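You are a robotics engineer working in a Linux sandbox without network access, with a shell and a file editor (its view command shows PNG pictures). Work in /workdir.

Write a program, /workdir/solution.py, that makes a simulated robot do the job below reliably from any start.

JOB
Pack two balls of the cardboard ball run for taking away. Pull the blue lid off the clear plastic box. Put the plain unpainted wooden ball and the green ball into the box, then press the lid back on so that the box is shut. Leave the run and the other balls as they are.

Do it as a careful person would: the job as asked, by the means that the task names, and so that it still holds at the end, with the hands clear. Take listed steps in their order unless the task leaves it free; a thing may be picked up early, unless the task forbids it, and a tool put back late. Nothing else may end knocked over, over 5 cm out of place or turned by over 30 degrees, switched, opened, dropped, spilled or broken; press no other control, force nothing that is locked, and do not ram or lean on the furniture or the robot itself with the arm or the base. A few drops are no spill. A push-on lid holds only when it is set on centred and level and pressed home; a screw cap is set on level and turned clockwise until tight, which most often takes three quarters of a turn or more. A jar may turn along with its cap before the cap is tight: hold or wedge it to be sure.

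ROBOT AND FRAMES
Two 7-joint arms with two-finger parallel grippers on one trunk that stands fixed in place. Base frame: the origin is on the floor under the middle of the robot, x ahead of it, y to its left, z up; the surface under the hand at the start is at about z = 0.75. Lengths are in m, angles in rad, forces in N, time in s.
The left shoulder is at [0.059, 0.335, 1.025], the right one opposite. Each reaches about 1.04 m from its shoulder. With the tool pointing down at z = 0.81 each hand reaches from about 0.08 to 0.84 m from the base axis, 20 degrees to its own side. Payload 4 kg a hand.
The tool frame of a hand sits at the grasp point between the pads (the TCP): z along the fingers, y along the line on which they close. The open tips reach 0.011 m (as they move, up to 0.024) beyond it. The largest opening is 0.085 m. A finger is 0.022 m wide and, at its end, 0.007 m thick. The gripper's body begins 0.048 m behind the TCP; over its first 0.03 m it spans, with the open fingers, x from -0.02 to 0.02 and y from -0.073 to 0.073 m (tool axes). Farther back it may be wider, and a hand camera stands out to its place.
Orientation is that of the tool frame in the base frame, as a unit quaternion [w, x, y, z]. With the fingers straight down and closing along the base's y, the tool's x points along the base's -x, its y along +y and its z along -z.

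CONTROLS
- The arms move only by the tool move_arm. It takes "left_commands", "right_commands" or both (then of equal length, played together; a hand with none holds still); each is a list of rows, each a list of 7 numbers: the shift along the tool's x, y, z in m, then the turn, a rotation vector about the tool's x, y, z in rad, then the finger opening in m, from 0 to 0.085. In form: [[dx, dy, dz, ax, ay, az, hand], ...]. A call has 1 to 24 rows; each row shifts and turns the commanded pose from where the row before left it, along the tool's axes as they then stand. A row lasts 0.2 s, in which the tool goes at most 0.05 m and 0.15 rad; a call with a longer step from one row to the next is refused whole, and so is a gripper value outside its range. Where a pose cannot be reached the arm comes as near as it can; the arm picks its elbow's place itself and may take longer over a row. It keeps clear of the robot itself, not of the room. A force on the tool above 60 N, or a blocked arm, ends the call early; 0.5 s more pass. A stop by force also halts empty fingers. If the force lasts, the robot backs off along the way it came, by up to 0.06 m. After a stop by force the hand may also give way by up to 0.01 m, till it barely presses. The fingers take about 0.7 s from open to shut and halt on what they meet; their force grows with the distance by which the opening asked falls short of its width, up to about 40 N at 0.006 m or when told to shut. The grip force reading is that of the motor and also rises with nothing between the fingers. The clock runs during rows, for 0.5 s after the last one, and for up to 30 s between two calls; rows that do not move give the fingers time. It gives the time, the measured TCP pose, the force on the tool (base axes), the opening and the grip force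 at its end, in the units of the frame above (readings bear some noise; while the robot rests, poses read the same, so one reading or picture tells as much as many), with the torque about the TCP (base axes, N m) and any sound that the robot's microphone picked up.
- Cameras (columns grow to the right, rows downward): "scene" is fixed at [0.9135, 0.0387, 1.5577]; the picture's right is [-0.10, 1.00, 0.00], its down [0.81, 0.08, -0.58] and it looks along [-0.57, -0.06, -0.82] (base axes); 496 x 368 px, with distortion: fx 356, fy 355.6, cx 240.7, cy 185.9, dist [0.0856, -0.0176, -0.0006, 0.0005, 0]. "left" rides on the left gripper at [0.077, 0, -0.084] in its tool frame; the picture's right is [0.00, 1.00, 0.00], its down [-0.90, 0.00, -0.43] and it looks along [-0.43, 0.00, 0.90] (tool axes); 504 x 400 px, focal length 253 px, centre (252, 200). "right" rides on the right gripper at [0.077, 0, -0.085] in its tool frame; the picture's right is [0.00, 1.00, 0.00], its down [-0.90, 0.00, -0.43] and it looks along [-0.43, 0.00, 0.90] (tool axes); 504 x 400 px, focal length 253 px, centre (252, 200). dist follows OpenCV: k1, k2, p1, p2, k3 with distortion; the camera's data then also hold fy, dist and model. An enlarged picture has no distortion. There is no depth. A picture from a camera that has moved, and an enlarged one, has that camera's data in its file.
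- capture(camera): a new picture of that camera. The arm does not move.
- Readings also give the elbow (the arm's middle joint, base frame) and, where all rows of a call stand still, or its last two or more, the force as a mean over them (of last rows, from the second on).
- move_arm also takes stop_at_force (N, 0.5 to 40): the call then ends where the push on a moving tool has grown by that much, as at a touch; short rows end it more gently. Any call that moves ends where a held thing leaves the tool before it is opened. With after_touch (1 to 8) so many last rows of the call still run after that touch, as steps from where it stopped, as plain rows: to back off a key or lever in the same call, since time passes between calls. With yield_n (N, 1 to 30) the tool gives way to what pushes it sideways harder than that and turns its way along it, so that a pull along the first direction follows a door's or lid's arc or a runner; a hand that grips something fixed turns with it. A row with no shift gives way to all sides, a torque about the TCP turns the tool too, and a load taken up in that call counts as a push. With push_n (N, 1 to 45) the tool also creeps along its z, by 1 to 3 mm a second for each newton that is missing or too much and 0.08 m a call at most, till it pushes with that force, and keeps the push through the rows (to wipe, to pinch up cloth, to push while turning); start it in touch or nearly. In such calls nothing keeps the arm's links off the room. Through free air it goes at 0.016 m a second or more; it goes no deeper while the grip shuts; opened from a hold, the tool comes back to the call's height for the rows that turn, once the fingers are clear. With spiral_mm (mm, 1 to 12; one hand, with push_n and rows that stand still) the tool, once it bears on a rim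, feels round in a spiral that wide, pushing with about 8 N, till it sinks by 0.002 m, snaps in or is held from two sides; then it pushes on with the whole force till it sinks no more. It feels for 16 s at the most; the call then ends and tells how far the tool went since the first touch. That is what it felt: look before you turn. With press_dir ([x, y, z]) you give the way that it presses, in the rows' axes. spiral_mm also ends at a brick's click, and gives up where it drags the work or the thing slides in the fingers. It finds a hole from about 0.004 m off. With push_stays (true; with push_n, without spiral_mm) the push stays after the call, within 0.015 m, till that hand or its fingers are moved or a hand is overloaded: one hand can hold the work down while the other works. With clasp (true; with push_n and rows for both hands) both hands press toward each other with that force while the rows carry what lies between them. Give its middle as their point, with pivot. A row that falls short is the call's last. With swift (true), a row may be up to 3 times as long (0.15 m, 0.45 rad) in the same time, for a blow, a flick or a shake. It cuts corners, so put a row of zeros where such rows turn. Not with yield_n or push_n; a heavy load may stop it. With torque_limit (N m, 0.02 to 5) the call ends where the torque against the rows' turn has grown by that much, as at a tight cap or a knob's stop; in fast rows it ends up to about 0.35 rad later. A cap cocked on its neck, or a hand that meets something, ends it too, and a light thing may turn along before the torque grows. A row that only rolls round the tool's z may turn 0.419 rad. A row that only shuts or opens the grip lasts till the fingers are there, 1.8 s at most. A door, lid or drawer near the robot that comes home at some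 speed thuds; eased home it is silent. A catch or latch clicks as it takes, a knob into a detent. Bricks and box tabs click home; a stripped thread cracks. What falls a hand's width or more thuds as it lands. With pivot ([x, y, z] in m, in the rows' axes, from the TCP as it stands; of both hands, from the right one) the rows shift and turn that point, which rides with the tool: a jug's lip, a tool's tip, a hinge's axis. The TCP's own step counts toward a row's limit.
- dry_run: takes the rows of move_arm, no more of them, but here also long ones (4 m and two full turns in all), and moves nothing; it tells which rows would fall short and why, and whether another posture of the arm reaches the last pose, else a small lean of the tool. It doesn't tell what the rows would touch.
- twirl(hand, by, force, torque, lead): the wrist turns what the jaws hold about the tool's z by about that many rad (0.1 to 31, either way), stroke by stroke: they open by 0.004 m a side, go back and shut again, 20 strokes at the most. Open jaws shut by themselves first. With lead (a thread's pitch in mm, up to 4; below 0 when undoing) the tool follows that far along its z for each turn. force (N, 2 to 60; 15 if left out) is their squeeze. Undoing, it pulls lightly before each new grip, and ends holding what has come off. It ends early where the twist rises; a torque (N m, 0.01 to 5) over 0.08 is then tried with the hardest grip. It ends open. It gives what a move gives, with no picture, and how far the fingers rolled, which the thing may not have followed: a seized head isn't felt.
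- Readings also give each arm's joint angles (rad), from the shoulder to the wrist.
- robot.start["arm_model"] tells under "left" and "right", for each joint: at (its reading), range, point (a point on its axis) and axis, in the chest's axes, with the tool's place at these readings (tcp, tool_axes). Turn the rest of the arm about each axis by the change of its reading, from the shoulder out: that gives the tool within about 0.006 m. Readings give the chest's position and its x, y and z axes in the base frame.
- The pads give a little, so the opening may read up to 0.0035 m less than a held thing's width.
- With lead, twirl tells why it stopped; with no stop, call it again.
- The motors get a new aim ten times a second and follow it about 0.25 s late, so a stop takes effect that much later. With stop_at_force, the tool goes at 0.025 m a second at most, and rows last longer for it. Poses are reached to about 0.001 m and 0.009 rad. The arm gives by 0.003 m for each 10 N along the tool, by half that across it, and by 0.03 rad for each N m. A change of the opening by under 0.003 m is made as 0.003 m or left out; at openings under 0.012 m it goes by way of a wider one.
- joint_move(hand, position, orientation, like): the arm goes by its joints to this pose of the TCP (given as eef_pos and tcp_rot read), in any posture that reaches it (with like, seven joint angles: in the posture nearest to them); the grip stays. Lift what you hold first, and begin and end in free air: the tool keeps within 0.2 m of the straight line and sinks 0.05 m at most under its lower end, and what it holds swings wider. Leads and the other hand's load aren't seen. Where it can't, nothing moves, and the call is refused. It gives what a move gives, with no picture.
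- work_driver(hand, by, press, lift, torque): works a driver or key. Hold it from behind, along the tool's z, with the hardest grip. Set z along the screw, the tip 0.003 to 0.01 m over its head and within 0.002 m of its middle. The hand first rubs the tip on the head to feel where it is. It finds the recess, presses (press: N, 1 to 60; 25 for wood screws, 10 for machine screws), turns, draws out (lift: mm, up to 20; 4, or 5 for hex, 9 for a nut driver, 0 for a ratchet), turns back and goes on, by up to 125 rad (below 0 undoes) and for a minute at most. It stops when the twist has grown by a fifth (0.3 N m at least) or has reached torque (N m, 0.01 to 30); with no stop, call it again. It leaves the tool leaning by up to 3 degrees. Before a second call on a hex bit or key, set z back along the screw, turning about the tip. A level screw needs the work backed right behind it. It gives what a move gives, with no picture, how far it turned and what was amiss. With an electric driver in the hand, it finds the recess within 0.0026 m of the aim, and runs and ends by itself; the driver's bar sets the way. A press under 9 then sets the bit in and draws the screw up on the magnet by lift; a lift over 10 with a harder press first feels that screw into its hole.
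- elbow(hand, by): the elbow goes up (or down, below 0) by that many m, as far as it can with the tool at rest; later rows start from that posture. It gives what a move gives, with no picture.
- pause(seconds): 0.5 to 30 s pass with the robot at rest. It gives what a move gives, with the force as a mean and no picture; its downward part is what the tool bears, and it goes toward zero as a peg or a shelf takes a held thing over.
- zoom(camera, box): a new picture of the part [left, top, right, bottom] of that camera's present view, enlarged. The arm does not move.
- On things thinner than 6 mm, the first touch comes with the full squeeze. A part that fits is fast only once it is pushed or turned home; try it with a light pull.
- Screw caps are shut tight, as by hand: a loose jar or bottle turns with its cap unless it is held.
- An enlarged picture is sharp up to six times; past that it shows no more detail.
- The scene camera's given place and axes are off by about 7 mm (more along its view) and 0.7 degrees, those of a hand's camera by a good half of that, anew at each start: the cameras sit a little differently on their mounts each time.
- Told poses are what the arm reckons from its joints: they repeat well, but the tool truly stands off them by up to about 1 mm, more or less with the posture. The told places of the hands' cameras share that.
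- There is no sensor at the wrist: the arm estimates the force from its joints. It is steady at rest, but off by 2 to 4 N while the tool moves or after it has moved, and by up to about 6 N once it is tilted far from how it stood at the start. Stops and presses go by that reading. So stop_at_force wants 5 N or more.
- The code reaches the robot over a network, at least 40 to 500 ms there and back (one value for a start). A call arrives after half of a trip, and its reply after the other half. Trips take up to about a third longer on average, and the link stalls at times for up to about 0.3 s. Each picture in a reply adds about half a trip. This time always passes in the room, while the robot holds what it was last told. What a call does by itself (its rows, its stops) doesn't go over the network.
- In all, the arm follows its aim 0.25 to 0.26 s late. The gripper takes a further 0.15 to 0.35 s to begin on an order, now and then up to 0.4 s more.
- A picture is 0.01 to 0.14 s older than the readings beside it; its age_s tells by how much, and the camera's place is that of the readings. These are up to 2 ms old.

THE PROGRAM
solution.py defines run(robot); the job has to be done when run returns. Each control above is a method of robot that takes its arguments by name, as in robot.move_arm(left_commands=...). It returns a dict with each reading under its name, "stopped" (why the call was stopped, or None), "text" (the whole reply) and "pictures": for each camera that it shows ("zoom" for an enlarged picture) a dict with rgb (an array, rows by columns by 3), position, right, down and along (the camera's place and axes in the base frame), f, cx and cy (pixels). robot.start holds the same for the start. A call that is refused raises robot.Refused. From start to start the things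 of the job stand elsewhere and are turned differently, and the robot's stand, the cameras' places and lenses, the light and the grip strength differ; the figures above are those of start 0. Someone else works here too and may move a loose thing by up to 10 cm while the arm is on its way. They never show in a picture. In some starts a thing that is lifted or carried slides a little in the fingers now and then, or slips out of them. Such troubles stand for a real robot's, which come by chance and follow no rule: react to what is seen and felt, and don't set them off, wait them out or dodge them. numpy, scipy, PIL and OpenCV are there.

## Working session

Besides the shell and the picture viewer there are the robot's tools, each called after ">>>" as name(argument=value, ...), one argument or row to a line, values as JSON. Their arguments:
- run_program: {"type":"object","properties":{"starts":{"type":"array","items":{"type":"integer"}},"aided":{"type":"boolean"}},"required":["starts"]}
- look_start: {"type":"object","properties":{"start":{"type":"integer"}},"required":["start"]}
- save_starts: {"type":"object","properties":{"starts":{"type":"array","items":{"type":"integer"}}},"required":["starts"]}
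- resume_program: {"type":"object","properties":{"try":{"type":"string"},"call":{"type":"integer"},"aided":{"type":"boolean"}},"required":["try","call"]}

Start 0 reads:
time_s: 0.0
left_eef_pos: [0.4316, 0.159, 1.0976]
left_tcp_rot: [0.0, 0.0, 1.0, 0.0]
left_ft_force: [0.0, 0.0, 0.0]
left_ft_torque: [0.0, 0.0, 0.0]
left_grip_width: 0.0853
left_grip_force: 0.1
left_joint angles: [-0.272, 0.394, -1.056, 1.405, 0.34, 1.538, 2.381]
left_elbow: [0.2082, 0.3801, 1.4149]
right_eef_pos: [0.4224, -0.1803, 1.1027]
right_tcp_rot: [0.0, -0.001, 1.0, 0.0]
right_ft_force: [0.0, 0.0, 0.0]
right_ft_torque: [0.0, 0.0, 0.0]
right_grip_width: 0.0853
right_grip_force: 0.0
right_joint angles: [-0.241, 0.284, -0.853, 1.443, 0.213, 1.51, 2.538]
right_elbow: [0.1679, -0.364, 1.43]
chest position: [-0.0002, 0.0001, 1.0249]
chest axes: [[1.0, -0.0002, 0.0], [0.0002, 1.0, 0.0], [0.0, 0.0, 1.0]]
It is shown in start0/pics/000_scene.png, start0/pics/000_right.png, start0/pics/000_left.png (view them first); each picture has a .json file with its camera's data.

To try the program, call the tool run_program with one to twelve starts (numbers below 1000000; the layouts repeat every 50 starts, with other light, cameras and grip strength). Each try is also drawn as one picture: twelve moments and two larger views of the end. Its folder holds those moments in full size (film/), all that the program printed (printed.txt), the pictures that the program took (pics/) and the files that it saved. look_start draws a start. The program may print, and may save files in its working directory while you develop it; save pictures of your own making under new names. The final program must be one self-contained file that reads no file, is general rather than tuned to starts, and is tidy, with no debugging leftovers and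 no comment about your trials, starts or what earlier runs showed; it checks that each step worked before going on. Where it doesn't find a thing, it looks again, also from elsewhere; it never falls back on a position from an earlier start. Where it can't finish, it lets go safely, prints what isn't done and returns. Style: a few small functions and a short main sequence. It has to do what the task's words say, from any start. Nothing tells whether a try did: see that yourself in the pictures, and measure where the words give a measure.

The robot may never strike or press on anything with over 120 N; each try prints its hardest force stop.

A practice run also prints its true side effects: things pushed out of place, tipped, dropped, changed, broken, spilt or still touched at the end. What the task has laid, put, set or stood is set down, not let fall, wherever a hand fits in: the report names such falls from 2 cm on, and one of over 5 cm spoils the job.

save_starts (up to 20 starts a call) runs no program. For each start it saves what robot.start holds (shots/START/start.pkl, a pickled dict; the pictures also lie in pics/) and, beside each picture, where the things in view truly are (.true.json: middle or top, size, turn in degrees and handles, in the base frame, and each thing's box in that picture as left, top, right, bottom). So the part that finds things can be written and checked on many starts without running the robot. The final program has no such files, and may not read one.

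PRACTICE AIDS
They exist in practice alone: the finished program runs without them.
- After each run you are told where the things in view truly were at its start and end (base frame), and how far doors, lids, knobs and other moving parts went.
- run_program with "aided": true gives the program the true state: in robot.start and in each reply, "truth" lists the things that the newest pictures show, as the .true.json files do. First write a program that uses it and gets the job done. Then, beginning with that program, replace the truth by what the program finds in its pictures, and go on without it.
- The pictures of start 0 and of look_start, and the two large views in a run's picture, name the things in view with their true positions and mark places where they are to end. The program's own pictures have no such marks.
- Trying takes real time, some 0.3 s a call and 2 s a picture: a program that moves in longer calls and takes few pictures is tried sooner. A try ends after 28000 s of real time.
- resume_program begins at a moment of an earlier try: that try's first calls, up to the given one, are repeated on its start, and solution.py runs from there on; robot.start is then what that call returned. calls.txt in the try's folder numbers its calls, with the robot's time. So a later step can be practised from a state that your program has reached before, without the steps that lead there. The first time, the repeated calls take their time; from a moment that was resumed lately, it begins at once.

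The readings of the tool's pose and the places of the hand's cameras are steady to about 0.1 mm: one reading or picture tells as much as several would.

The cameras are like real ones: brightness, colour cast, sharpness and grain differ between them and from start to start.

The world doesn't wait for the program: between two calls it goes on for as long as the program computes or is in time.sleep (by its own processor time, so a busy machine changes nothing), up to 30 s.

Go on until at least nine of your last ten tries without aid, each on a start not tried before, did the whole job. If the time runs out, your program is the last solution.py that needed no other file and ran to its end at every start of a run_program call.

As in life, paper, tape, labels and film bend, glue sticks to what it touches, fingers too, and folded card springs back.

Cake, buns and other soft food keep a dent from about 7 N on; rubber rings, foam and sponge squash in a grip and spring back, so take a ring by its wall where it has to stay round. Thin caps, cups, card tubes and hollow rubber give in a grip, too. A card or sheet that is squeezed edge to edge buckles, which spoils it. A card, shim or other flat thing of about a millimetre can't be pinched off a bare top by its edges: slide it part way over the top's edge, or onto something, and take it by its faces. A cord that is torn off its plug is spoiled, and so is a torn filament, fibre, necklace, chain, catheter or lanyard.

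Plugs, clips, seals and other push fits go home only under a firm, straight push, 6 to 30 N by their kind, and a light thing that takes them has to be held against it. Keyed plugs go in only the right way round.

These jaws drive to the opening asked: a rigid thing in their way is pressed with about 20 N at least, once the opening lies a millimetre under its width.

```bash
cd /workdir; ls -laR . | head -50; cat start0/pics/*.json
```

```text
.:
total 16
drwxr-xr-x  4 agent agent 4096 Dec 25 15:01 .
drwxr-xr-x 22 root  root  4096 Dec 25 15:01 ..
drwxr-xr-x  2 agent agent 4096 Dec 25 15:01 pics
drwxr-xr-x  3 agent agent 4096 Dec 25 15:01 start0

./pics:
total 8
drwxr-xr-x 2 agent agent 4096 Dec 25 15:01 .
drwxr-xr-x 4 agent agent 4096 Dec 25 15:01 ..

./start0:
total 12
drwxr-xr-x 3 agent agent 4096 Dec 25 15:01 .
drwxr-xr-x 4 agent agent 4096 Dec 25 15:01 ..
drwxr-xr-x 2 agent agent 4096 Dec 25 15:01 pics

./start0/pics:
total 800
drwxr-xr-x 2 agent agent   4096 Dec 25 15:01 .
drwxr-xr-x 3 agent agent   4096 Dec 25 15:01 ..
-rw-r--r-- 1 agent agent    197 Jan  1  1970 000_left.json
-rw-r--r-- 1 agent agent 259733 Jan  1  1970 000_left.png
-rw-r--r-- 1 agent agent    193 Jan  1  1970 000_right.json
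-rw-r--r-- 1 agent agent 255670 Jan  1  1970 000_right.png
-rw-r--r-- 1 agent agent    275 Jan  1  1970 000_scene.json
-rw-r--r-- 1 agent agent 274905 Jan  1  1970 000_scene.png
{"position": [0.3545, 0.1594, 1.1821], "right": [0.0005, 1.0, -0.0004], "down": [0.9027, -0.0003, 0.4303], "along": [0.4303, -0.0006, -0.9027], "f": 252.8, "cx": 252.0, "cy": 200.0, "age_s": 0.017}{"position": [0.3459, -0.1809, 1.1871], "right": [-0.0016, 1.0, -0.0004], "down": [0.9028, 0.0016, 0.43], "along": [0.43, 0.0003, -0.9028], "f": 252.8, "cx": 252.0, "cy": 200.0, "age_s": 0.017}{"position": [0.9135, 0.0387, 1.5577], "right": [-0.0954, 0.9954, 0.0], "down": [0.8135, 0.078, -0.5763], "along": [-0.5737, -0.055, -0.8172], "f": 356.0, "cx": 240.7, "cy": 185.9, "fy": 355.6, "dist": [0.0856, -0.0176, -0.0006, 0.0005, 0], "model": "radial", "age_s": 0.116}
```

View /workdir/start0/pics/000_scene.png

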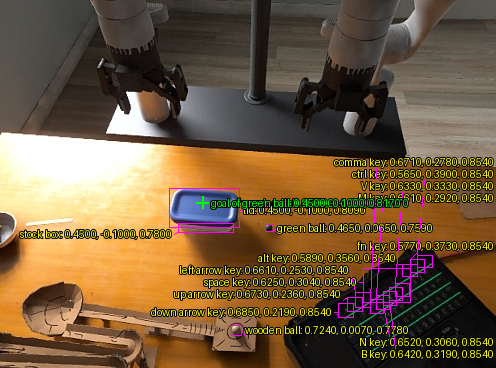

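View /workdir/start0/pics/000_right.png

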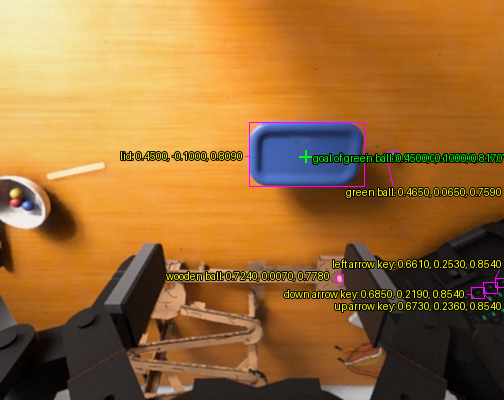

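View /workdir/start0/pics/000_left.png

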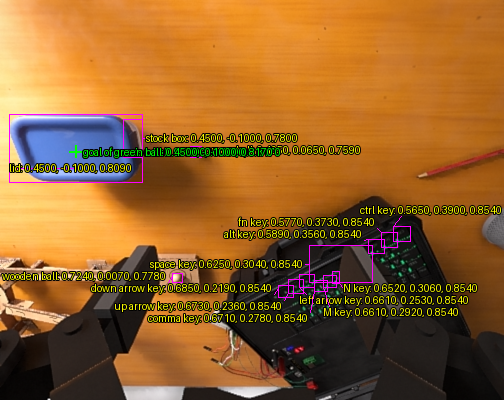

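>>> save_starts(
  starts=[0,1,2,3,4,5,6,7,8,9,10,11,12,13,14,15,16,17,18,19],
)

```text
shots/0: start.pkl, pics/000_scene.true.json, pics/000_right.true.json, pics/000_left.true.json
shots/1: start.pkl, pics/000_scene.true.json, pics/000_right.true.json, pics/000_left.true.json
shots/2: start.pkl, pics/000_scene.true.json, pics/000_right.true.json, pics/000_left.true.json
shots/3: start.pkl, pics/000_scene.true.json, pics/000_right.true.json, pics/000_left.true.json
shots/4: start.pkl, pics/000_scene.true.json, pics/000_right.true.json, pics/000_left.true.json
shots/5: start.pkl, pics/000_scene.true.json, pics/000_right.true.json, pics/000_left.true.json
shots/6: start.pkl, pics/000_scene.true.json, pics/000_right.true.json, pics/000_left.true.json
shots/7: start.pkl, pics/000_scene.true.json, pics/000_right.true.json, pics/000_left.true.json
shots/8: start.pkl, pics/000_scene.true.json, pics/000_right.true.json, pics/000_left.true.json
shots/9: start.pkl, pics/000_scene.true.json, pics/000_right.true.json, pics/000_left.true.json
shots/10: start.pkl, pics/000_scene.true.json, pics/000_right.true.json, pics/000_left.true.json
shots/11: start.pkl, pics/000_scene.true.json, pics/000_right.true.json, pics/000_left.true.json
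shots/12: start.pkl, pics/000_scene.true.json, pics/000_right.true.json, pics/000_left.true.json
shots/13: start.pkl, pics/000_scene.true.json, pics/000_right.true.json, pics/000_left.true.json
shots/14: start.pkl, pics/000_scene.true.json, pics/000_right.true.json, pics/000_left.true.json
shots/15: start.pkl, pics/000_scene.true.json, pics/000_right.true.json, pics/000_left.true.json
shots/16: start.pkl, pics/000_scene.true.json, pics/000_right.true.json, pics/000_left.true.json
shots/17: start.pkl, pics/000_scene.true.json, pics/000_right.true.json, pics/000_left.true.json
shots/18: start.pkl, pics/000_scene.true.json, pics/000_right.true.json, pics/000_left.true.json
shots/19: start.pkl, pics/000_scene.true.json, pics/000_right.true.json, pics/000_left.true.json
```

```bash
cd /workdir; ls -R shots | head -40; cat shots/0/pics/*scene*.true.json; nproc; free -g; python3 -c "import cv2, scipy, numpy, sys; print(cv2.__version__, scipy.__version__, numpy.__version__, sys.version)"; pip list 2>/dev/null
```

```text
shots:
0
1
10
11
12
13
14
15
16
17
18
19
2
3
4
5
6
7
8
9

shots/0:
pics
start.pkl

shots/0/pics:
000_left.json
000_left.png
000_left.true.json
000_right.json
000_right.png
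000_right.true.json
000_scene.json
000_scene.png
000_scene.true.json

shots/1:
pics
start.pkl
{"time_s": 0.0, "things": [{"name": "stock box", "centre": [0.45, -0.1, 0.78], "size": [0.162, 0.09, 0.061], "yaw": -90.0, "tilt": 0, "foot_top_z": [0.75, 0.811], "box": [178, 223, 233, 232]}, {"name": "wooden ball", "centre": [0.724, 0.007, 0.778], "size": [0.019, 0.019, 0.019], "yaw": -90.0, "tilt": 61, "foot_top_z": [0.762, 0.794], "box": [231, 325, 241, 335]}, {"name": "green ball", "centre": [0.465, 0.065, 0.759], "size": [0.019, 0.019, 0.019], "yaw": -75.0, "tilt": 0, "foot_top_z": [0.75, 0.769], "box": [265, 224, 273, 231]}, {"name": "lid", "centre": [0.45, -0.1, 0.809], "size": [0.17, 0.098, 0.017], "yaw": -90.0, "tilt": 0, "foot_top_z": [0.801, 0.818], "box": [169, 188, 239, 227]}, {"name": "space key", "centre": [0.625, 0.304, 0.854], "handles": [[0.625, 0.304, 0.856]], "moves": "slides", "axis": [0.0, 0.0, -1.0], "now": -0.0, "shut_open": [0.0, 0.002], "box": [363, 268, 410, 302]}, {"name": "left arrow key", "centre": [0.661, 0.253, 0.854], "handles": [[0.661, 0.253, 0.856]], "moves": "slides", "axis": [0.0, 0.0, -1.0], "now": -0.0, "shut_open": [0.0, 0.002], "box": [355, 292, 370, 307]}, {"name": "alt key", "centre": [0.589, 0.356, 0.854], "handles": [[0.589, 0.356, 0.856]], "moves": "slides", "axis": [0.0, 0.0, -1.0], "now": -0.0, "shut_open": [0.0, 0.002], "box": [402, 264, 417, 276]}, {"name": "up arrow key", "centre": [0.673, 0.236, 0.854], "handles": [[0.673, 0.236, 0.856]], "moves": "slides", "axis": [0.0, 0.0, -1.0], "now": -0.0, "shut_open": [0.0, 0.002], "box": [347, 297, 362, 311]}, {"name": "fn key", "centre": [0.577, 0.373, 0.854], "handles": [[0.577, 0.373, 0.856]], "moves": "slides", "axis": [0.0, 0.0, -1.0], "now": -0.0, "shut_open": [0.0, 0.002], "box":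 [410, 259, 424, 272]}, {"name": "down arrow key", "centre": [0.685, 0.219, 0.854], "handles": [[0.685, 0.219, 0.856]], "moves": "slides", "axis": [0.0, 0.0, -1.0], "now": -0.0, "shut_open": [0.0, 0.002], "box": [338, 303, 353, 317]}, {"name": "N key", "centre": [0.652, 0.306, 0.854], "handles": [[0.652, 0.306, 0.856]], "moves": "slides", "axis": [0.0, 0.0, -1.0], "now": -0.0, "shut_open": [0.0, 0.002], "box": [383, 291, 396, 305]}, {"name": "B key", "centre": [0.642, 0.319, 0.854], "handles": [[0.642, 0.319, 0.856]], "moves": "slides", "axis": [0.0, 0.0, -1.0], "now": -0.0, "shut_open": [0.0, 0.002], "box": [389, 287, 402, 300]}, {"name": "M key", "centre": [0.661, 0.292, 0.854], "handles": [[0.661, 0.292, 0.856]], "moves": "slides", "axis": [0.0, 0.0, -1.0], "now": -0.0, "shut_open": [0.0, 0.002], "box": [376, 295, 389, 309]}, {"name": "V key", "centre": [0.633, 0.333, 0.854], "handles": [[0.633, 0.333, 0.856]], "moves": "slides", "axis": [0.0, 0.0, -1.0], "now": -0.0, "shut_open": [0.0, 0.002], "box": [395, 283, 409, 296]}, {"name": "ctrl key", "centre": [0.565, 0.39, 0.854], "handles": [[0.565, 0.39, 0.856]], "moves": "slides", "axis": [0.0, 0.0, -1.0], "now": -0.0, "shut_open": [0.0, 0.002], "box": [417, 255, 432, 267]}, {"name": "comma key", "centre": [0.671, 0.278, 0.854], "handles": [[0.671, 0.278, 0.856]], "moves": "slides", "axis": [0.0, 0.0, -1.0], "now": -0.0, "shut_open": [0.0, 0.002], "box": [370, 299, 383, 313]}]}2
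               total        used        free      shared  buff/cache   available
Mem:               3           0           3           0           0           3
Swap:              0           0           0
4.12.0 1.16.1 2.3.5 3.13.15 (main, Aug  5 2026, 12:25:43) [GCC 15.3.0]
```

>>> save_starts(
  starts=[20,21,22,23,24,25,26,27,28,29],
)

```text
shots/20: start.pkl, pics/000_scene.true.json, pics/000_right.true.json, pics/000_left.true.json
shots/21: start.pkl, pics/000_scene.true.json, pics/000_right.true.json, pics/000_left.true.json
shots/22: start.pkl, pics/000_scene.true.json, pics/000_right.true.json, pics/000_left.true.json
shots/23: start.pkl, pics/000_scene.true.json, pics/000_right.true.json, pics/000_left.true.json
shots/24: start.pkl, pics/000_scene.true.json, pics/000_right.true.json, pics/000_left.true.json
shots/25: start.pkl, pics/000_scene.true.json, pics/000_right.true.json, pics/000_left.true.json
shots/26: start.pkl, pics/000_scene.true.json, pics/000_right.true.json, pics/000_left.true.json
shots/27: start.pkl, pics/000_scene.true.json, pics/000_right.true.json, pics/000_left.true.json
shots/28: start.pkl, pics/000_scene.true.json, pics/000_right.true.json, pics/000_left.true.json
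shots/29: start.pkl, pics/000_scene.true.json, pics/000_right.true.json, pics/000_left.true.json
```

```bash
cd /workdir; cat > tools_summ.py <<'E'
import json,glob,pickle,sys
import numpy as np
for s in range(30):
    th={}
    for c in ['scene','left','right']:
        for t in json.load(open(f'shots/{s}/pics/000_{c}.true.json'))['things']:
            if 'key' in t['name']: continue
            th.setdefault(t['name'],t)
    st=pickle.load(open(f'shots/{s}/start.pkl','rb'))
    print(s, np.round(st['left_eef_pos'],2), np.round(st['right_eef_pos'],2), np.round(st['pictures']['scene']['position'],2))
    for n,t in th.items(): print('    ',n,t.get('centre'),t.get('size'),t.get('yaw'),t.get('foot_top_z'))
st=pickle.load(open(f'shots/0/start.pkl','rb'))
print(st.keys()); print(st['text']); print(st['arm_model']); print({k:(v if k!='rgb' else v.shape) for k,v in st['pictures']['scene'].items()})
E
python3 tools_summ.py
```

```text
0 [0.43 0.16 1.1 ] [ 0.42 -0.18  1.1 ] [0.91 0.04 1.56]
     stock box [0.45, -0.1, 0.78] [0.162, 0.09, 0.061] -90.0 [0.75, 0.811]
     wooden ball [0.724, 0.007, 0.778] [0.019, 0.019, 0.019] -90.0 [0.762, 0.794]
     green ball [0.465, 0.065, 0.759] [0.019, 0.019, 0.019] -75.0 [0.75, 0.769]
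     lid [0.45, -0.1, 0.809] [0.17, 0.098, 0.017] -90.0 [0.801, 0.818]
1 [0.43 0.17 1.09] [ 0.44 -0.14  1.06] [0.48 0.64 1.38]
     stock box [0.5, -0.05, 0.78] [0.162, 0.09, 0.061] -90.0 [0.75, 0.811]
     wooden ball [0.774, 0.058, 0.778] [0.019, 0.019, 0.019] -90.0 [0.762, 0.794]
     green ball [0.519, 0.133, 0.759] [0.019, 0.019, 0.019] 59.0 [0.75, 0.769]
     lid [0.5, -0.05, 0.809] [0.17, 0.098, 0.017] -90.0 [0.801, 0.818]
     carrying handle [0.677, 0.292, 0.793] None None None
2 [0.42 0.19 1.07] [ 0.47 -0.27  1.08] [0.98 0.37 1.42]
     stock box [0.45, -0.1, 0.78] [0.162, 0.09, 0.061] -90.0 [0.75, 0.811]
     wooden ball [0.724, 0.007, 0.778] [0.019, 0.019, 0.019] -90.0 [0.762, 0.794]
     green ball [0.48, 0.244, 0.759] [0.019, 0.019, 0.019] 170.0 [0.75, 0.769]
     lid [0.45, -0.1, 0.809] [0.17, 0.098, 0.017] -90.0 [0.801, 0.818]
3 [0.45 0.1  1.05] [ 0.49 -0.24  1.02] [1.   0.26 1.38]
     stock box [0.45, -0.1, 0.78] [0.162, 0.09, 0.061] -90.0 [0.75, 0.811]
     wooden ball [0.724, 0.007, 0.778] [0.019, 0.019, 0.019] -90.0 [0.762, 0.794]
     green ball [0.581, 0.002, 0.759] [0.019, 0.019, 0.019] -89.0 [0.75, 0.769]
     lid [0.45, -0.1, 0.809] [0.17, 0.098, 0.017] -90.0 [0.801, 0.818]
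     carrying handle [0.627, 0.242, 0.793] None None None
4 [0.45 0.11 1.1 ] [ 0.38 -0.26  1.12] [ 0.83 -0.36  1.56]
     stock box [0.45, -0.1, 0.78] [0.162, 0.09, 0.061] -90.0 [0.75, 0.811]
     wooden ball [0.724, 0.008, 0.778] [0.019, 0.019, 0.019] -90.0 [0.762, 0.794]
     green ball [0.525, 0.023, 0.759] [0.019, 0.019, 0.019] -18.0 [0.75, 0.769]
     lid [0.45, -0.1, 0.809] [0.17, 0.098, 0.017] -90.0 [0.801, 0.818]
5 [0.44 0.13 1.12] [ 0.46 -0.29  1.06] [ 1.03 -0.38  1.37]
     stock box [0.45, -0.15, 0.78] [0.162, 0.09, 0.061] -90.0 [0.75, 0.811]
     wooden ball [0.724, -0.043, 0.778] [0.019, 0.019, 0.019] -90.0 [0.762, 0.794]
     green ball [0.55, -0.028, 0.759] [0.019, 0.019, 0.019] -47.0 [0.75, 0.769]
     lid [0.45, -0.15, 0.809] [0.17, 0.098, 0.017] -90.0 [0.801, 0.818]
6 [0.43 0.16 1.07] [ 0.49 -0.24  1.07] [1.05 0.07 1.42]
     stock box [0.45, -0.1, 0.78] [0.162, 0.09, 0.061] -90.0 [0.75, 0.811]
     wooden ball [0.724, 0.007, 0.778] [0.019, 0.019, 0.019] -90.0 [0.762, 0.794]
     green ball [0.624, -0.066, 0.759] [0.019, 0.019, 0.019] 17.0 [0.75, 0.769]
     lid [0.45, -0.1, 0.809] [0.17, 0.098, 0.017] -90.0 [0.801, 0.818]
7 [0.44 0.14 1.11] [ 0.48 -0.25  1.05] [ 0.92 -0.35  1.48]
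     stock box [0.45, -0.1, 0.78] [0.162, 0.09, 0.061] -90.0 [0.75, 0.811]
     wooden ball [0.724, 0.007, 0.778] [0.019, 0.019, 0.019] -90.0 [0.762, 0.794]
     green ball [0.479, 0.054, 0.759] [0.019, 0.019, 0.019] -106.0 [0.75, 0.769]
     lid [0.45, -0.1, 0.809] [0.17, 0.098, 0.017] -90.0 [0.801, 0.818]
8 [0.38 0.03 1.05] [ 0.42 -0.34  1.07] [ 0.94 -0.47  1.47]
     stock box [0.45, -0.15, 0.78] [0.162, 0.09, 0.061] -90.0 [0.75, 0.811]
     wooden ball [0.724, -0.043, 0.778] [0.019, 0.019, 0.019] -90.0 [0.762, 0.794]
     green ball [0.54, -0.133, 0.759] [0.019, 0.019, 0.019] 178.0 [0.75, 0.769]
     lid [0.45, -0.15, 0.809] [0.17, 0.098, 0.017] -90.0 [0.801, 0.818]
     craft stick [0.495, -0.55, 0.751] [0.114, 0.01, 0.002] -78.0 [0.75, 0.752]
     carrying handle [0.627, 0.192, 0.793] None None None
9 [0.45 0.1  1.09] [ 0.47 -0.27  1.08] [1.02 0.24 1.35]
     stock box [0.45, -0.15, 0.78] [0.162, 0.09, 0.061] -90.0 [0.75, 0.811]
     wooden ball [0.724, -0.043, 0.778] [0.019, 0.019, 0.019] -90.0 [0.762, 0.794]
     green ball [0.64, -0.049, 0.759] [0.019, 0.019, 0.019] 108.0 [0.75, 0.769]
     lid [0.45, -0.15, 0.809] [0.17, 0.098, 0.017] -90.0 [0.801, 0.818]
10 [0.44 0.13 1.06] [ 0.46 -0.29  1.1 ] [ 0.98 -0.    1.51]
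     stock box [0.45, -0.1, 0.78] [0.162, 0.09, 0.061] -90.0 [0.75, 0.811]
     wooden ball [0.724, 0.007, 0.778] [0.019, 0.019, 0.019] -90.0 [0.762, 0.794]
     green ball [0.551, 0.03, 0.759] [0.019, 0.019, 0.019] -149.0 [0.75, 0.769]
     lid [0.45, -0.1, 0.809] [0.17, 0.098, 0.017] -90.0 [0.801, 0.818]
     carrying handle [0.627, 0.242, 0.793] None None None
11 [0.45 0.11 1.04] [ 0.49 -0.37  1.09] [ 0.82 -0.46  1.57]
     stock box [0.45, -0.15, 0.78] [0.162, 0.09, 0.061] -90.0 [0.75, 0.811]
     wooden ball [0.724, -0.043, 0.778] [0.019, 0.019, 0.019] -90.0 [0.762, 0.794]
     green ball [0.464, 0.065, 0.759] [0.019, 0.019, 0.019] 41.0 [0.75, 0.769]
     carrying handle [0.627, 0.192, 0.793] None None None
12 [0.52 0.14 1.03] [ 0.49 -0.23  1.06] [0.89 0.15 1.54]
     stock box [0.45, -0.1, 0.78] [0.162, 0.09, 0.061] -90.0 [0.75, 0.811]
     wooden ball [0.724, 0.007, 0.778] [0.019, 0.019, 0.019] -90.0 [0.762, 0.794]
     green ball [0.532, -0.034, 0.759] [0.019, 0.019, 0.019] -113.0 [0.75, 0.769]
     carrying handle [0.627, 0.242, 0.793] None None None
13 [0.45 0.11 1.06] [ 0.47 -0.36  1.04] [ 0.88 -0.41  1.53]
     stock box [0.45, -0.15, 0.78] [0.162, 0.09, 0.061] -90.0 [0.75, 0.811]
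     wooden ball [0.724, -0.043, 0.778] [0.019, 0.019, 0.019] -90.0 [0.762, 0.794]
     green ball [0.601, -0.159, 0.759] [0.019, 0.019, 0.019] -118.0 [0.75, 0.769]
     lid [0.45, -0.15, 0.809] [0.17, 0.098, 0.017] -90.0 [0.801, 0.818]
14 [0.44 0.13 1.13] [ 0.51 -0.19  1.04] [1.04 0.32 1.31]
     stock box [0.45, -0.05, 0.78] [0.162, 0.09, 0.061] -90.0 [0.75, 0.811]
     wooden ball [0.724, 0.057, 0.778] [0.019, 0.019, 0.019] -90.0 [0.762, 0.794]
     green ball [0.638, -0.01, 0.759] [0.019, 0.019, 0.019] -114.0 [0.75, 0.769]
     lid [0.45, -0.05, 0.809] [0.17, 0.098, 0.017] -90.0 [0.801, 0.818]
     cardboard ball run [0.807, -0.169, 0.855] [0.538, 0.278, 0.21] -90.0 [0.75, 0.96]
     craft stick [0.495, -0.45, 0.751] [0.114, 0.01, 0.002] -78.0 [0.75, 0.752]
15 [0.45 0.1  1.09] [ 0.45 -0.3   1.04] [0.95 0.08 1.56]
     stock box [0.5, -0.1, 0.78] [0.162, 0.09, 0.061] -90.0 [0.75, 0.811]
     wooden ball [0.774, 0.008, 0.778] [0.019, 0.019, 0.019] -90.0 [0.762, 0.794]
     green ball [0.582, -0.061, 0.759] [0.019, 0.019, 0.019] 86.0 [0.75, 0.769]
     lid [0.5, -0.1, 0.809] [0.17, 0.098, 0.017] -90.0 [0.801, 0.818]
     craft stick [0.545, -0.5, 0.751] [0.114, 0.01, 0.002] -78.0 [0.75, 0.752]
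     carrying handle [0.677, 0.242, 0.793] None None None
16 [0.44 0.14 1.05] [ 0.47 -0.26  1.08] [1.04 0.15 1.4 ]
     stock box [0.45, -0.1, 0.78] [0.162, 0.09, 0.061] -90.0 [0.75, 0.811]
     wooden ball [0.724, 0.007, 0.778] [0.019, 0.019, 0.019] -90.0 [0.762, 0.794]
     green ball [0.576, -0.085, 0.759] [0.019, 0.019, 0.019] 130.0 [0.75, 0.769]
     lid [0.45, -0.1, 0.809] [0.17, 0.098, 0.017] -90.0 [0.801, 0.818]
     carrying handle [0.627, 0.242, 0.793] None None None
17 [0.45 0.09 1.1 ] [ 0.37 -0.27  1.13] [ 0.94 -0.5   1.39]
     stock box [0.45, -0.1, 0.78] [0.162, 0.09, 0.061] -90.0 [0.75, 0.811]
     wooden ball [0.724, 0.008, 0.778] [0.019, 0.019, 0.019] -90.0 [0.762, 0.794]
     green ball [0.586, -0.046, 0.759] [0.019, 0.019, 0.019] -123.0 [0.75, 0.769]
     lid [0.45, -0.1, 0.809] [0.17, 0.098, 0.017] -90.0 [0.801, 0.818]
     carrying handle [0.627, 0.242, 0.793] None None None
18 [0.44 0.13 1.12] [ 0.42 -0.19  1.12] [0.96 0.07 1.51]
     stock box [0.45, -0.1, 0.78] [0.162, 0.09, 0.061] -90.0 [0.75, 0.811]
     wooden ball [0.724, 0.007, 0.778] [0.019, 0.019, 0.019] -90.0 [0.762, 0.794]
     green ball [0.618, -0.079, 0.759] [0.019, 0.019, 0.019] -115.0 [0.75, 0.769]
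     lid [0.45, -0.1, 0.809] [0.17, 0.098, 0.017] -90.0 [0.801, 0.818]
19 [0.44 0.14 1.11] [ 0.47 -0.27  1.04] [0.99 0.19 1.5 ]
     stock box [0.5, -0.05, 0.78] [0.162, 0.09, 0.061] -90.0 [0.75, 0.811]
     wooden ball [0.774, 0.057, 0.778] [0.019, 0.019, 0.019] -90.0 [0.762, 0.794]
     green ball [0.625, -0.001, 0.759] [0.019, 0.019, 0.019] -110.0 [0.75, 0.769]
     lid [0.5, -0.05, 0.809] [0.17, 0.098, 0.017] -90.0 [0.801, 0.818]
     craft stick [0.545, -0.45, 0.751] [0.114, 0.01, 0.002] -78.0 [0.75, 0.752]
     yellow ball [0.582, -0.556, 0.769] [0.019, 0.019, 0.019] -90.0 [0.753, 0.785]
     blue ball [0.608, -0.545, 0.769] [0.019, 0.019, 0.019] 90.0 [0.753, 0.785]
     ball dish [0.595, -0.55, 0.768] [0.102, 0.099, 0.036] -90.0 [0.75, 0.786]
     red ball [0.6, -0.563, 0.769] [0.019, 0.019, 0.019] 90.0 [0.754, 0.784]
     carrying handle [0.677, 0.292, 0.793] None None None
20 [0.42 0.19 1.1 ] [ 0.48 -0.25  1.05] [0.81 0.34 1.52]
     stock box [0.45, -0.05, 0.78] [0.162, 0.09, 0.061] -90.0 [0.75, 0.811]
     wooden ball [0.724, 0.057, 0.778] [0.019, 0.019, 0.019] -90.0 [0.762, 0.794]
     green ball [0.568, 0.048, 0.759] [0.019, 0.019, 0.019] 89.0 [0.75, 0.769]
     lid [0.45, -0.05, 0.809] [0.17, 0.098, 0.017] -90.0 [0.801, 0.818]
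     craft stick [0.495, -0.45, 0.751] [0.114, 0.01, 0.002] -78.0 [0.75, 0.752]
21 [0.43 0.15 1.09] [ 0.42 -0.2   1.09] [0.96 0.4  1.39]
     stock box [0.5, -0.1, 0.78] [0.162, 0.09, 0.061] -90.0 [0.75, 0.811]
     wooden ball [0.774, 0.007, 0.778] [0.019, 0.019, 0.019] -90.0 [0.762, 0.794]
     green ball [0.691, -0.043, 0.759] [0.019, 0.019, 0.019] 29.0 [0.75, 0.769]
     lid [0.5, -0.1, 0.809] [0.17, 0.098, 0.017] -90.0 [0.801, 0.818]
     carrying handle [0.677, 0.242, 0.793] None None None
22 [0.42 0.2  1.09] [ 0.41 -0.2   1.08] [ 1.07 -0.12  1.45]
     stock box [0.5, -0.05, 0.78] [0.162, 0.09, 0.061] -90.0 [0.75, 0.811]
     wooden ball [0.774, 0.057, 0.778] [0.019, 0.019, 0.019] -90.0 [0.762, 0.794]
     green ball [0.512, 0.105, 0.759] [0.019, 0.019, 0.019] 155.0 [0.75, 0.769]
     lid [0.5, -0.05, 0.809] [0.17, 0.098, 0.017] -90.0 [0.801, 0.818]
23 [0.41 0.21 1.12] [ 0.42 -0.18  1.08] [ 1.04 -0.12  1.45]
     stock box [0.45, -0.05, 0.78] [0.162, 0.09, 0.061] -90.0 [0.75, 0.811]
     wooden ball [0.724, 0.058, 0.778] [0.019, 0.019, 0.019] -90.0 [0.762, 0.794]
     green ball [0.468, 0.327, 0.759] [0.019, 0.019, 0.019] 119.0 [0.75, 0.769]
     lid [0.45, -0.05, 0.809] [0.17, 0.098, 0.017] -90.0 [0.801, 0.818]
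24 [0.52 0.16 1.04] [ 0.49 -0.23  1.04] [0.94 0.1  1.54]
     stock box [0.45, -0.05, 0.78] [0.162, 0.09, 0.061] -90.0 [0.75, 0.811]
     wooden ball [0.724, 0.057, 0.778] [0.019, 0.019, 0.019] -90.0 [0.762, 0.794]
     green ball [0.606, -0.008, 0.759] [0.019, 0.019, 0.019] 83.0 [0.75, 0.769]
     lid [0.45, -0.05, 0.809] [0.17, 0.098, 0.017] -90.0 [0.801, 0.818]
     carrying handle [0.627, 0.292, 0.793] None None None
25 [0.44 0.14 1.08] [ 0.49 -0.23  1.06] [0.97 0.5  1.77]
     stock box [0.45, -0.1, 0.78] [0.162, 0.09, 0.061] -90.0 [0.75, 0.811]
     wooden ball [0.724, 0.007, 0.778] [0.019, 0.019, 0.019] -90.0 [0.762, 0.794]
     green ball [0.603, 0.019, 0.759] [0.019, 0.019, 0.019] -10.0 [0.75, 0.769]
     lid [0.45, -0.1, 0.809] [0.17, 0.098, 0.017] -90.0 [0.801, 0.818]
26 [0.37 0.04 1.03] [ 0.39 -0.25  1.12] [0.79 0.23 1.55]
     stock box [0.45, -0.15, 0.78] [0.162, 0.09, 0.061] -90.0 [0.75, 0.811]
     wooden ball [0.724, -0.043, 0.778] [0.019, 0.019, 0.019] -90.0 [0.762, 0.794]
     green ball [0.545, -0.056, 0.759] [0.019, 0.019, 0.019] 139.0 [0.75, 0.769]
     lid [0.45, -0.15, 0.809] [0.17, 0.098, 0.017] -90.0 [0.801, 0.818]
     carrying handle [0.627, 0.192, 0.793] None None None
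27 [0.54 0.07 1.1 ] [ 0.39 -0.24  1.13] [ 0.89 -0.3   1.53]
     stock box [0.45, -0.15, 0.78] [0.162, 0.09, 0.061] -90.0 [0.75, 0.811]
     wooden ball [0.724, -0.043, 0.778] [0.019, 0.019, 0.019] -90.0 [0.762, 0.794]
     green ball [0.541, -0.058, 0.759] [0.019, 0.019, 0.019] -31.0 [0.75, 0.769]
28 [0.43 0.15 1.1 ] [ 0.4  -0.22  1.13] [1.05 0.24 1.41]
     stock box [0.5, -0.1, 0.78] [0.162, 0.09, 0.061] -90.0 [0.75, 0.811]
     wooden ball [0.774, 0.007, 0.778] [0.019, 0.019, 0.019] -90.0 [0.762, 0.794]
     green ball [0.68, 0.015, 0.759] [0.019, 0.019, 0.019] -116.0 [0.75, 0.769]
     lid [0.5, -0.1, 0.809] [0.17, 0.098, 0.017] -90.0 [0.801, 0.818]
29 [0.44 0.13 1.04] [ 0.42 -0.2   1.12] [0.9  0.2  1.53]
     stock box [0.45, -0.05, 0.78] [0.162, 0.09, 0.061] -90.0 [0.75, 0.811]
     wooden ball [0.724, 0.057, 0.778] [0.019, 0.019, 0.019] -90.0 [0.762, 0.794]
     green ball [0.531, -0.048, 0.759] [0.019, 0.019, 0.019] -58.0 [0.75, 0.769]
     lid [0.45, -0.05, 0.809] [0.17, 0.098, 0.017] -90.0 [0.801, 0.818]
     carrying handle [0.627, 0.292, 0.793] None None None
dict_keys(['stopped', 'text', 'time_s', 'left_eef_pos', 'left_tcp_rot', 'left_ft_force', 'left_ft_torque', 'left_grip_width', 'left_grip_force', 'left_joint angles', 'left_elbow', 'right_eef_pos', 'right_tcp_rot', 'right_ft_force', 'right_ft_torque', 'right_grip_width', 'right_grip_force', 'right_joint angles', 'right_elbow', 'chest position', 'chest axes', 'pictures', 'arm_model'])
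time_s: 0.0
left_eef_pos: [0.4316, 0.159, 1.0976]
left_tcp_rot: [0.0, 0.0, 1.0, 0.0]
left_ft_force: [0.0, 0.0, 0.0]
left_ft_torque: [0.0, 0.0, 0.0]
left_grip_width: 0.0853
left_grip_force: 0.1
left_joint angles: [-0.272, 0.394, -1.056, 1.405, 0.34, 1.538, 2.381]
left_elbow: [0.2082, 0.3801, 1.4149]
right_eef_pos: [0.4224, -0.1803, 1.1027]
right_tcp_rot: [0.0, -0.001, 1.0, 0.0]
right_ft_force: [0.0, 0.0, 0.0]
right_ft_torque: [0.0, 0.0, 0.0]
right_grip_width: 0.0853
right_grip_force: 0.0
right_joint angles: [-0.241, 0.284, -0.853, 1.443, 0.213, 1.51, 2.538]
right_elbow: [0.1679, -0.364, 1.43]
chest position: [-0.0002, 0.0001, 1.0249]
chest axes: [[1.0, -0.0002, 0.0], [0.0002, 1.0, 0.0], [0.0, 0.0, 1.0]]
{'left': {'at': [-0.27262, 0.3941, -1.05662, 1.40447, 0.34104, 1.53711, 2.38045], 'range': [[-3.05433, 3.05433], [-2.19911, 2.19911], [-3.05433, 3.05433], [0.03491, 2.53073], [-3.05433, 3.05433], [-2.04204, 2.04204], [-3.05433, 3.05433]], 'point': [[0.06, 0.33, -0.1284], [0.0586, 0.3352, 0.0], [0.1346, 0.3631, 0.1943], [0.2083, 0.3804, 0.3906], [0.3551, 0.2324, 0.3858], [0.4317, 0.1592, 0.3823], [0.4316, 0.1591, 0.2148]], 'axis': [[0.0, 0.0, -1.0], [-0.2693, 0.9631, 0.0], [0.3698, 0.1034, 0.9233], [0.6418, 0.6902, -0.3343], [0.7238, -0.6892, -0.0334], [0.6896, 0.7242, 0.0], [0.0002, -0.0002, -1.0]], 'slides': [False, False, False, False, False, False, False], 'tcp': [0.4316, 0.159, 0.0728], 'tool_axes': [[-1.0, -0.0002, -0.0002], [-0.0002, 1.0, -0.0002], [0.0002, -0.0002, -1.0]]}, 'right': {'at': [-0.24016, 0.28379, -0.85329, 1.44339, 0.2131, 1.51023, 2.53788], 'range': [[-3.05433, 3.05433], [-2.19911, 2.19911], [-3.05433, 3.05433], [0.03491, 2.53073], [-3.05433, 3.05433], [-2.04204, 2.04204], [-3.05433, 3.05433]], 'point': [[0.06, -0.33, -0.1284], [0.0587, -0.3352, 0.0],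 [0.1144, -0.3554, 0.202], [0.1682, -0.3643, 0.4053], [0.3357, -0.2406, 0.394], [0.4225, -0.1803, 0.3875], [0.4224, -0.1801, 0.2201]], 'axis': [[0.0, 0.0, 1.0], [0.2379, 0.9713, 0.0], [-0.272, 0.0666, -0.96], [-0.5461, 0.8107, 0.211], [-0.8205, -0.5685, 0.0607], [-0.5695, 0.822, -0.0001], [0.0001, 0.0002, 1.0]], 'slides': [False, False, False, False, False, False, False], 'tcp': [0.4224, -0.1802, 0.078], 'tool_axes': [[-1.0, -0.0023, 0.0001], [-0.0023, 1.0, -0.0002], [-0.0001, -0.0002, -1.0]]}}
{'position': array([0.9135, 0.0387, 1.5577]), 'right': array([-0.0954,  0.9954,  0.    ]), 'down': array([ 0.8135,  0.078 , -0.5763]), 'along': array([-0.5737, -0.055 , -0.8172]), 'f': 356.0, 'cx': 240.7, 'cy': 185.9, 'fy': 355.6, 'dist': array([ 0.0856, -0.0176, -0.0006,  0.0005,  0.    ]), 'model': 'radial', 'age_s': 0.116, 'rgb': (368, 496, 3)}
```

```bash
cd /workdir; mkdir -p dev view; mv tools_summ.py dev/; cat > dev/mont.py <<'E'
import sys,cv2,numpy as np
def mont(files,out,cols=3,scale=1.0):
    ims=[]
    for f in files:
        im=cv2.imread(f) if isinstance(f,str) else f
        im=cv2.resize(im,None,fx=scale,fy=scale,interpolation=cv2.INTER_AREA if scale<1 else cv2.INTER_CUBIC)
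        if isinstance(f,str): cv2.putText(im,f[-32:],(4,14),0,0.45,(0,255,255),1)
        ims.append(im)
    h=max(i.shape[0] for i in ims); w=max(i.shape[1] for i in ims)
    rows=(len(ims)+cols-1)//cols
    M=np.zeros((rows*h,cols*w,3),np.uint8)
    for k,i in enumerate(ims): M[k//cols*h:k//cols*h+i.shape[0],k%cols*w:k%cols*w+i.shape[1]]=i
    cv2.imwrite(out,M)
if __name__=='__main__':
    mont(sys.argv[4:],sys.argv[1],int(sys.argv[2]),float(sys.argv[3]))
E
python3 dev/mont.py view/a.png 3 1 shots/{1,2,3,5,8,14,19,23,21}/pics/000_scene.png;  python3 dev/mont.py view/b.png 4 0.9 shots/{1,2,8,14,19,23}/pics/000_{right,left}.png
```

```text
(no output)
```

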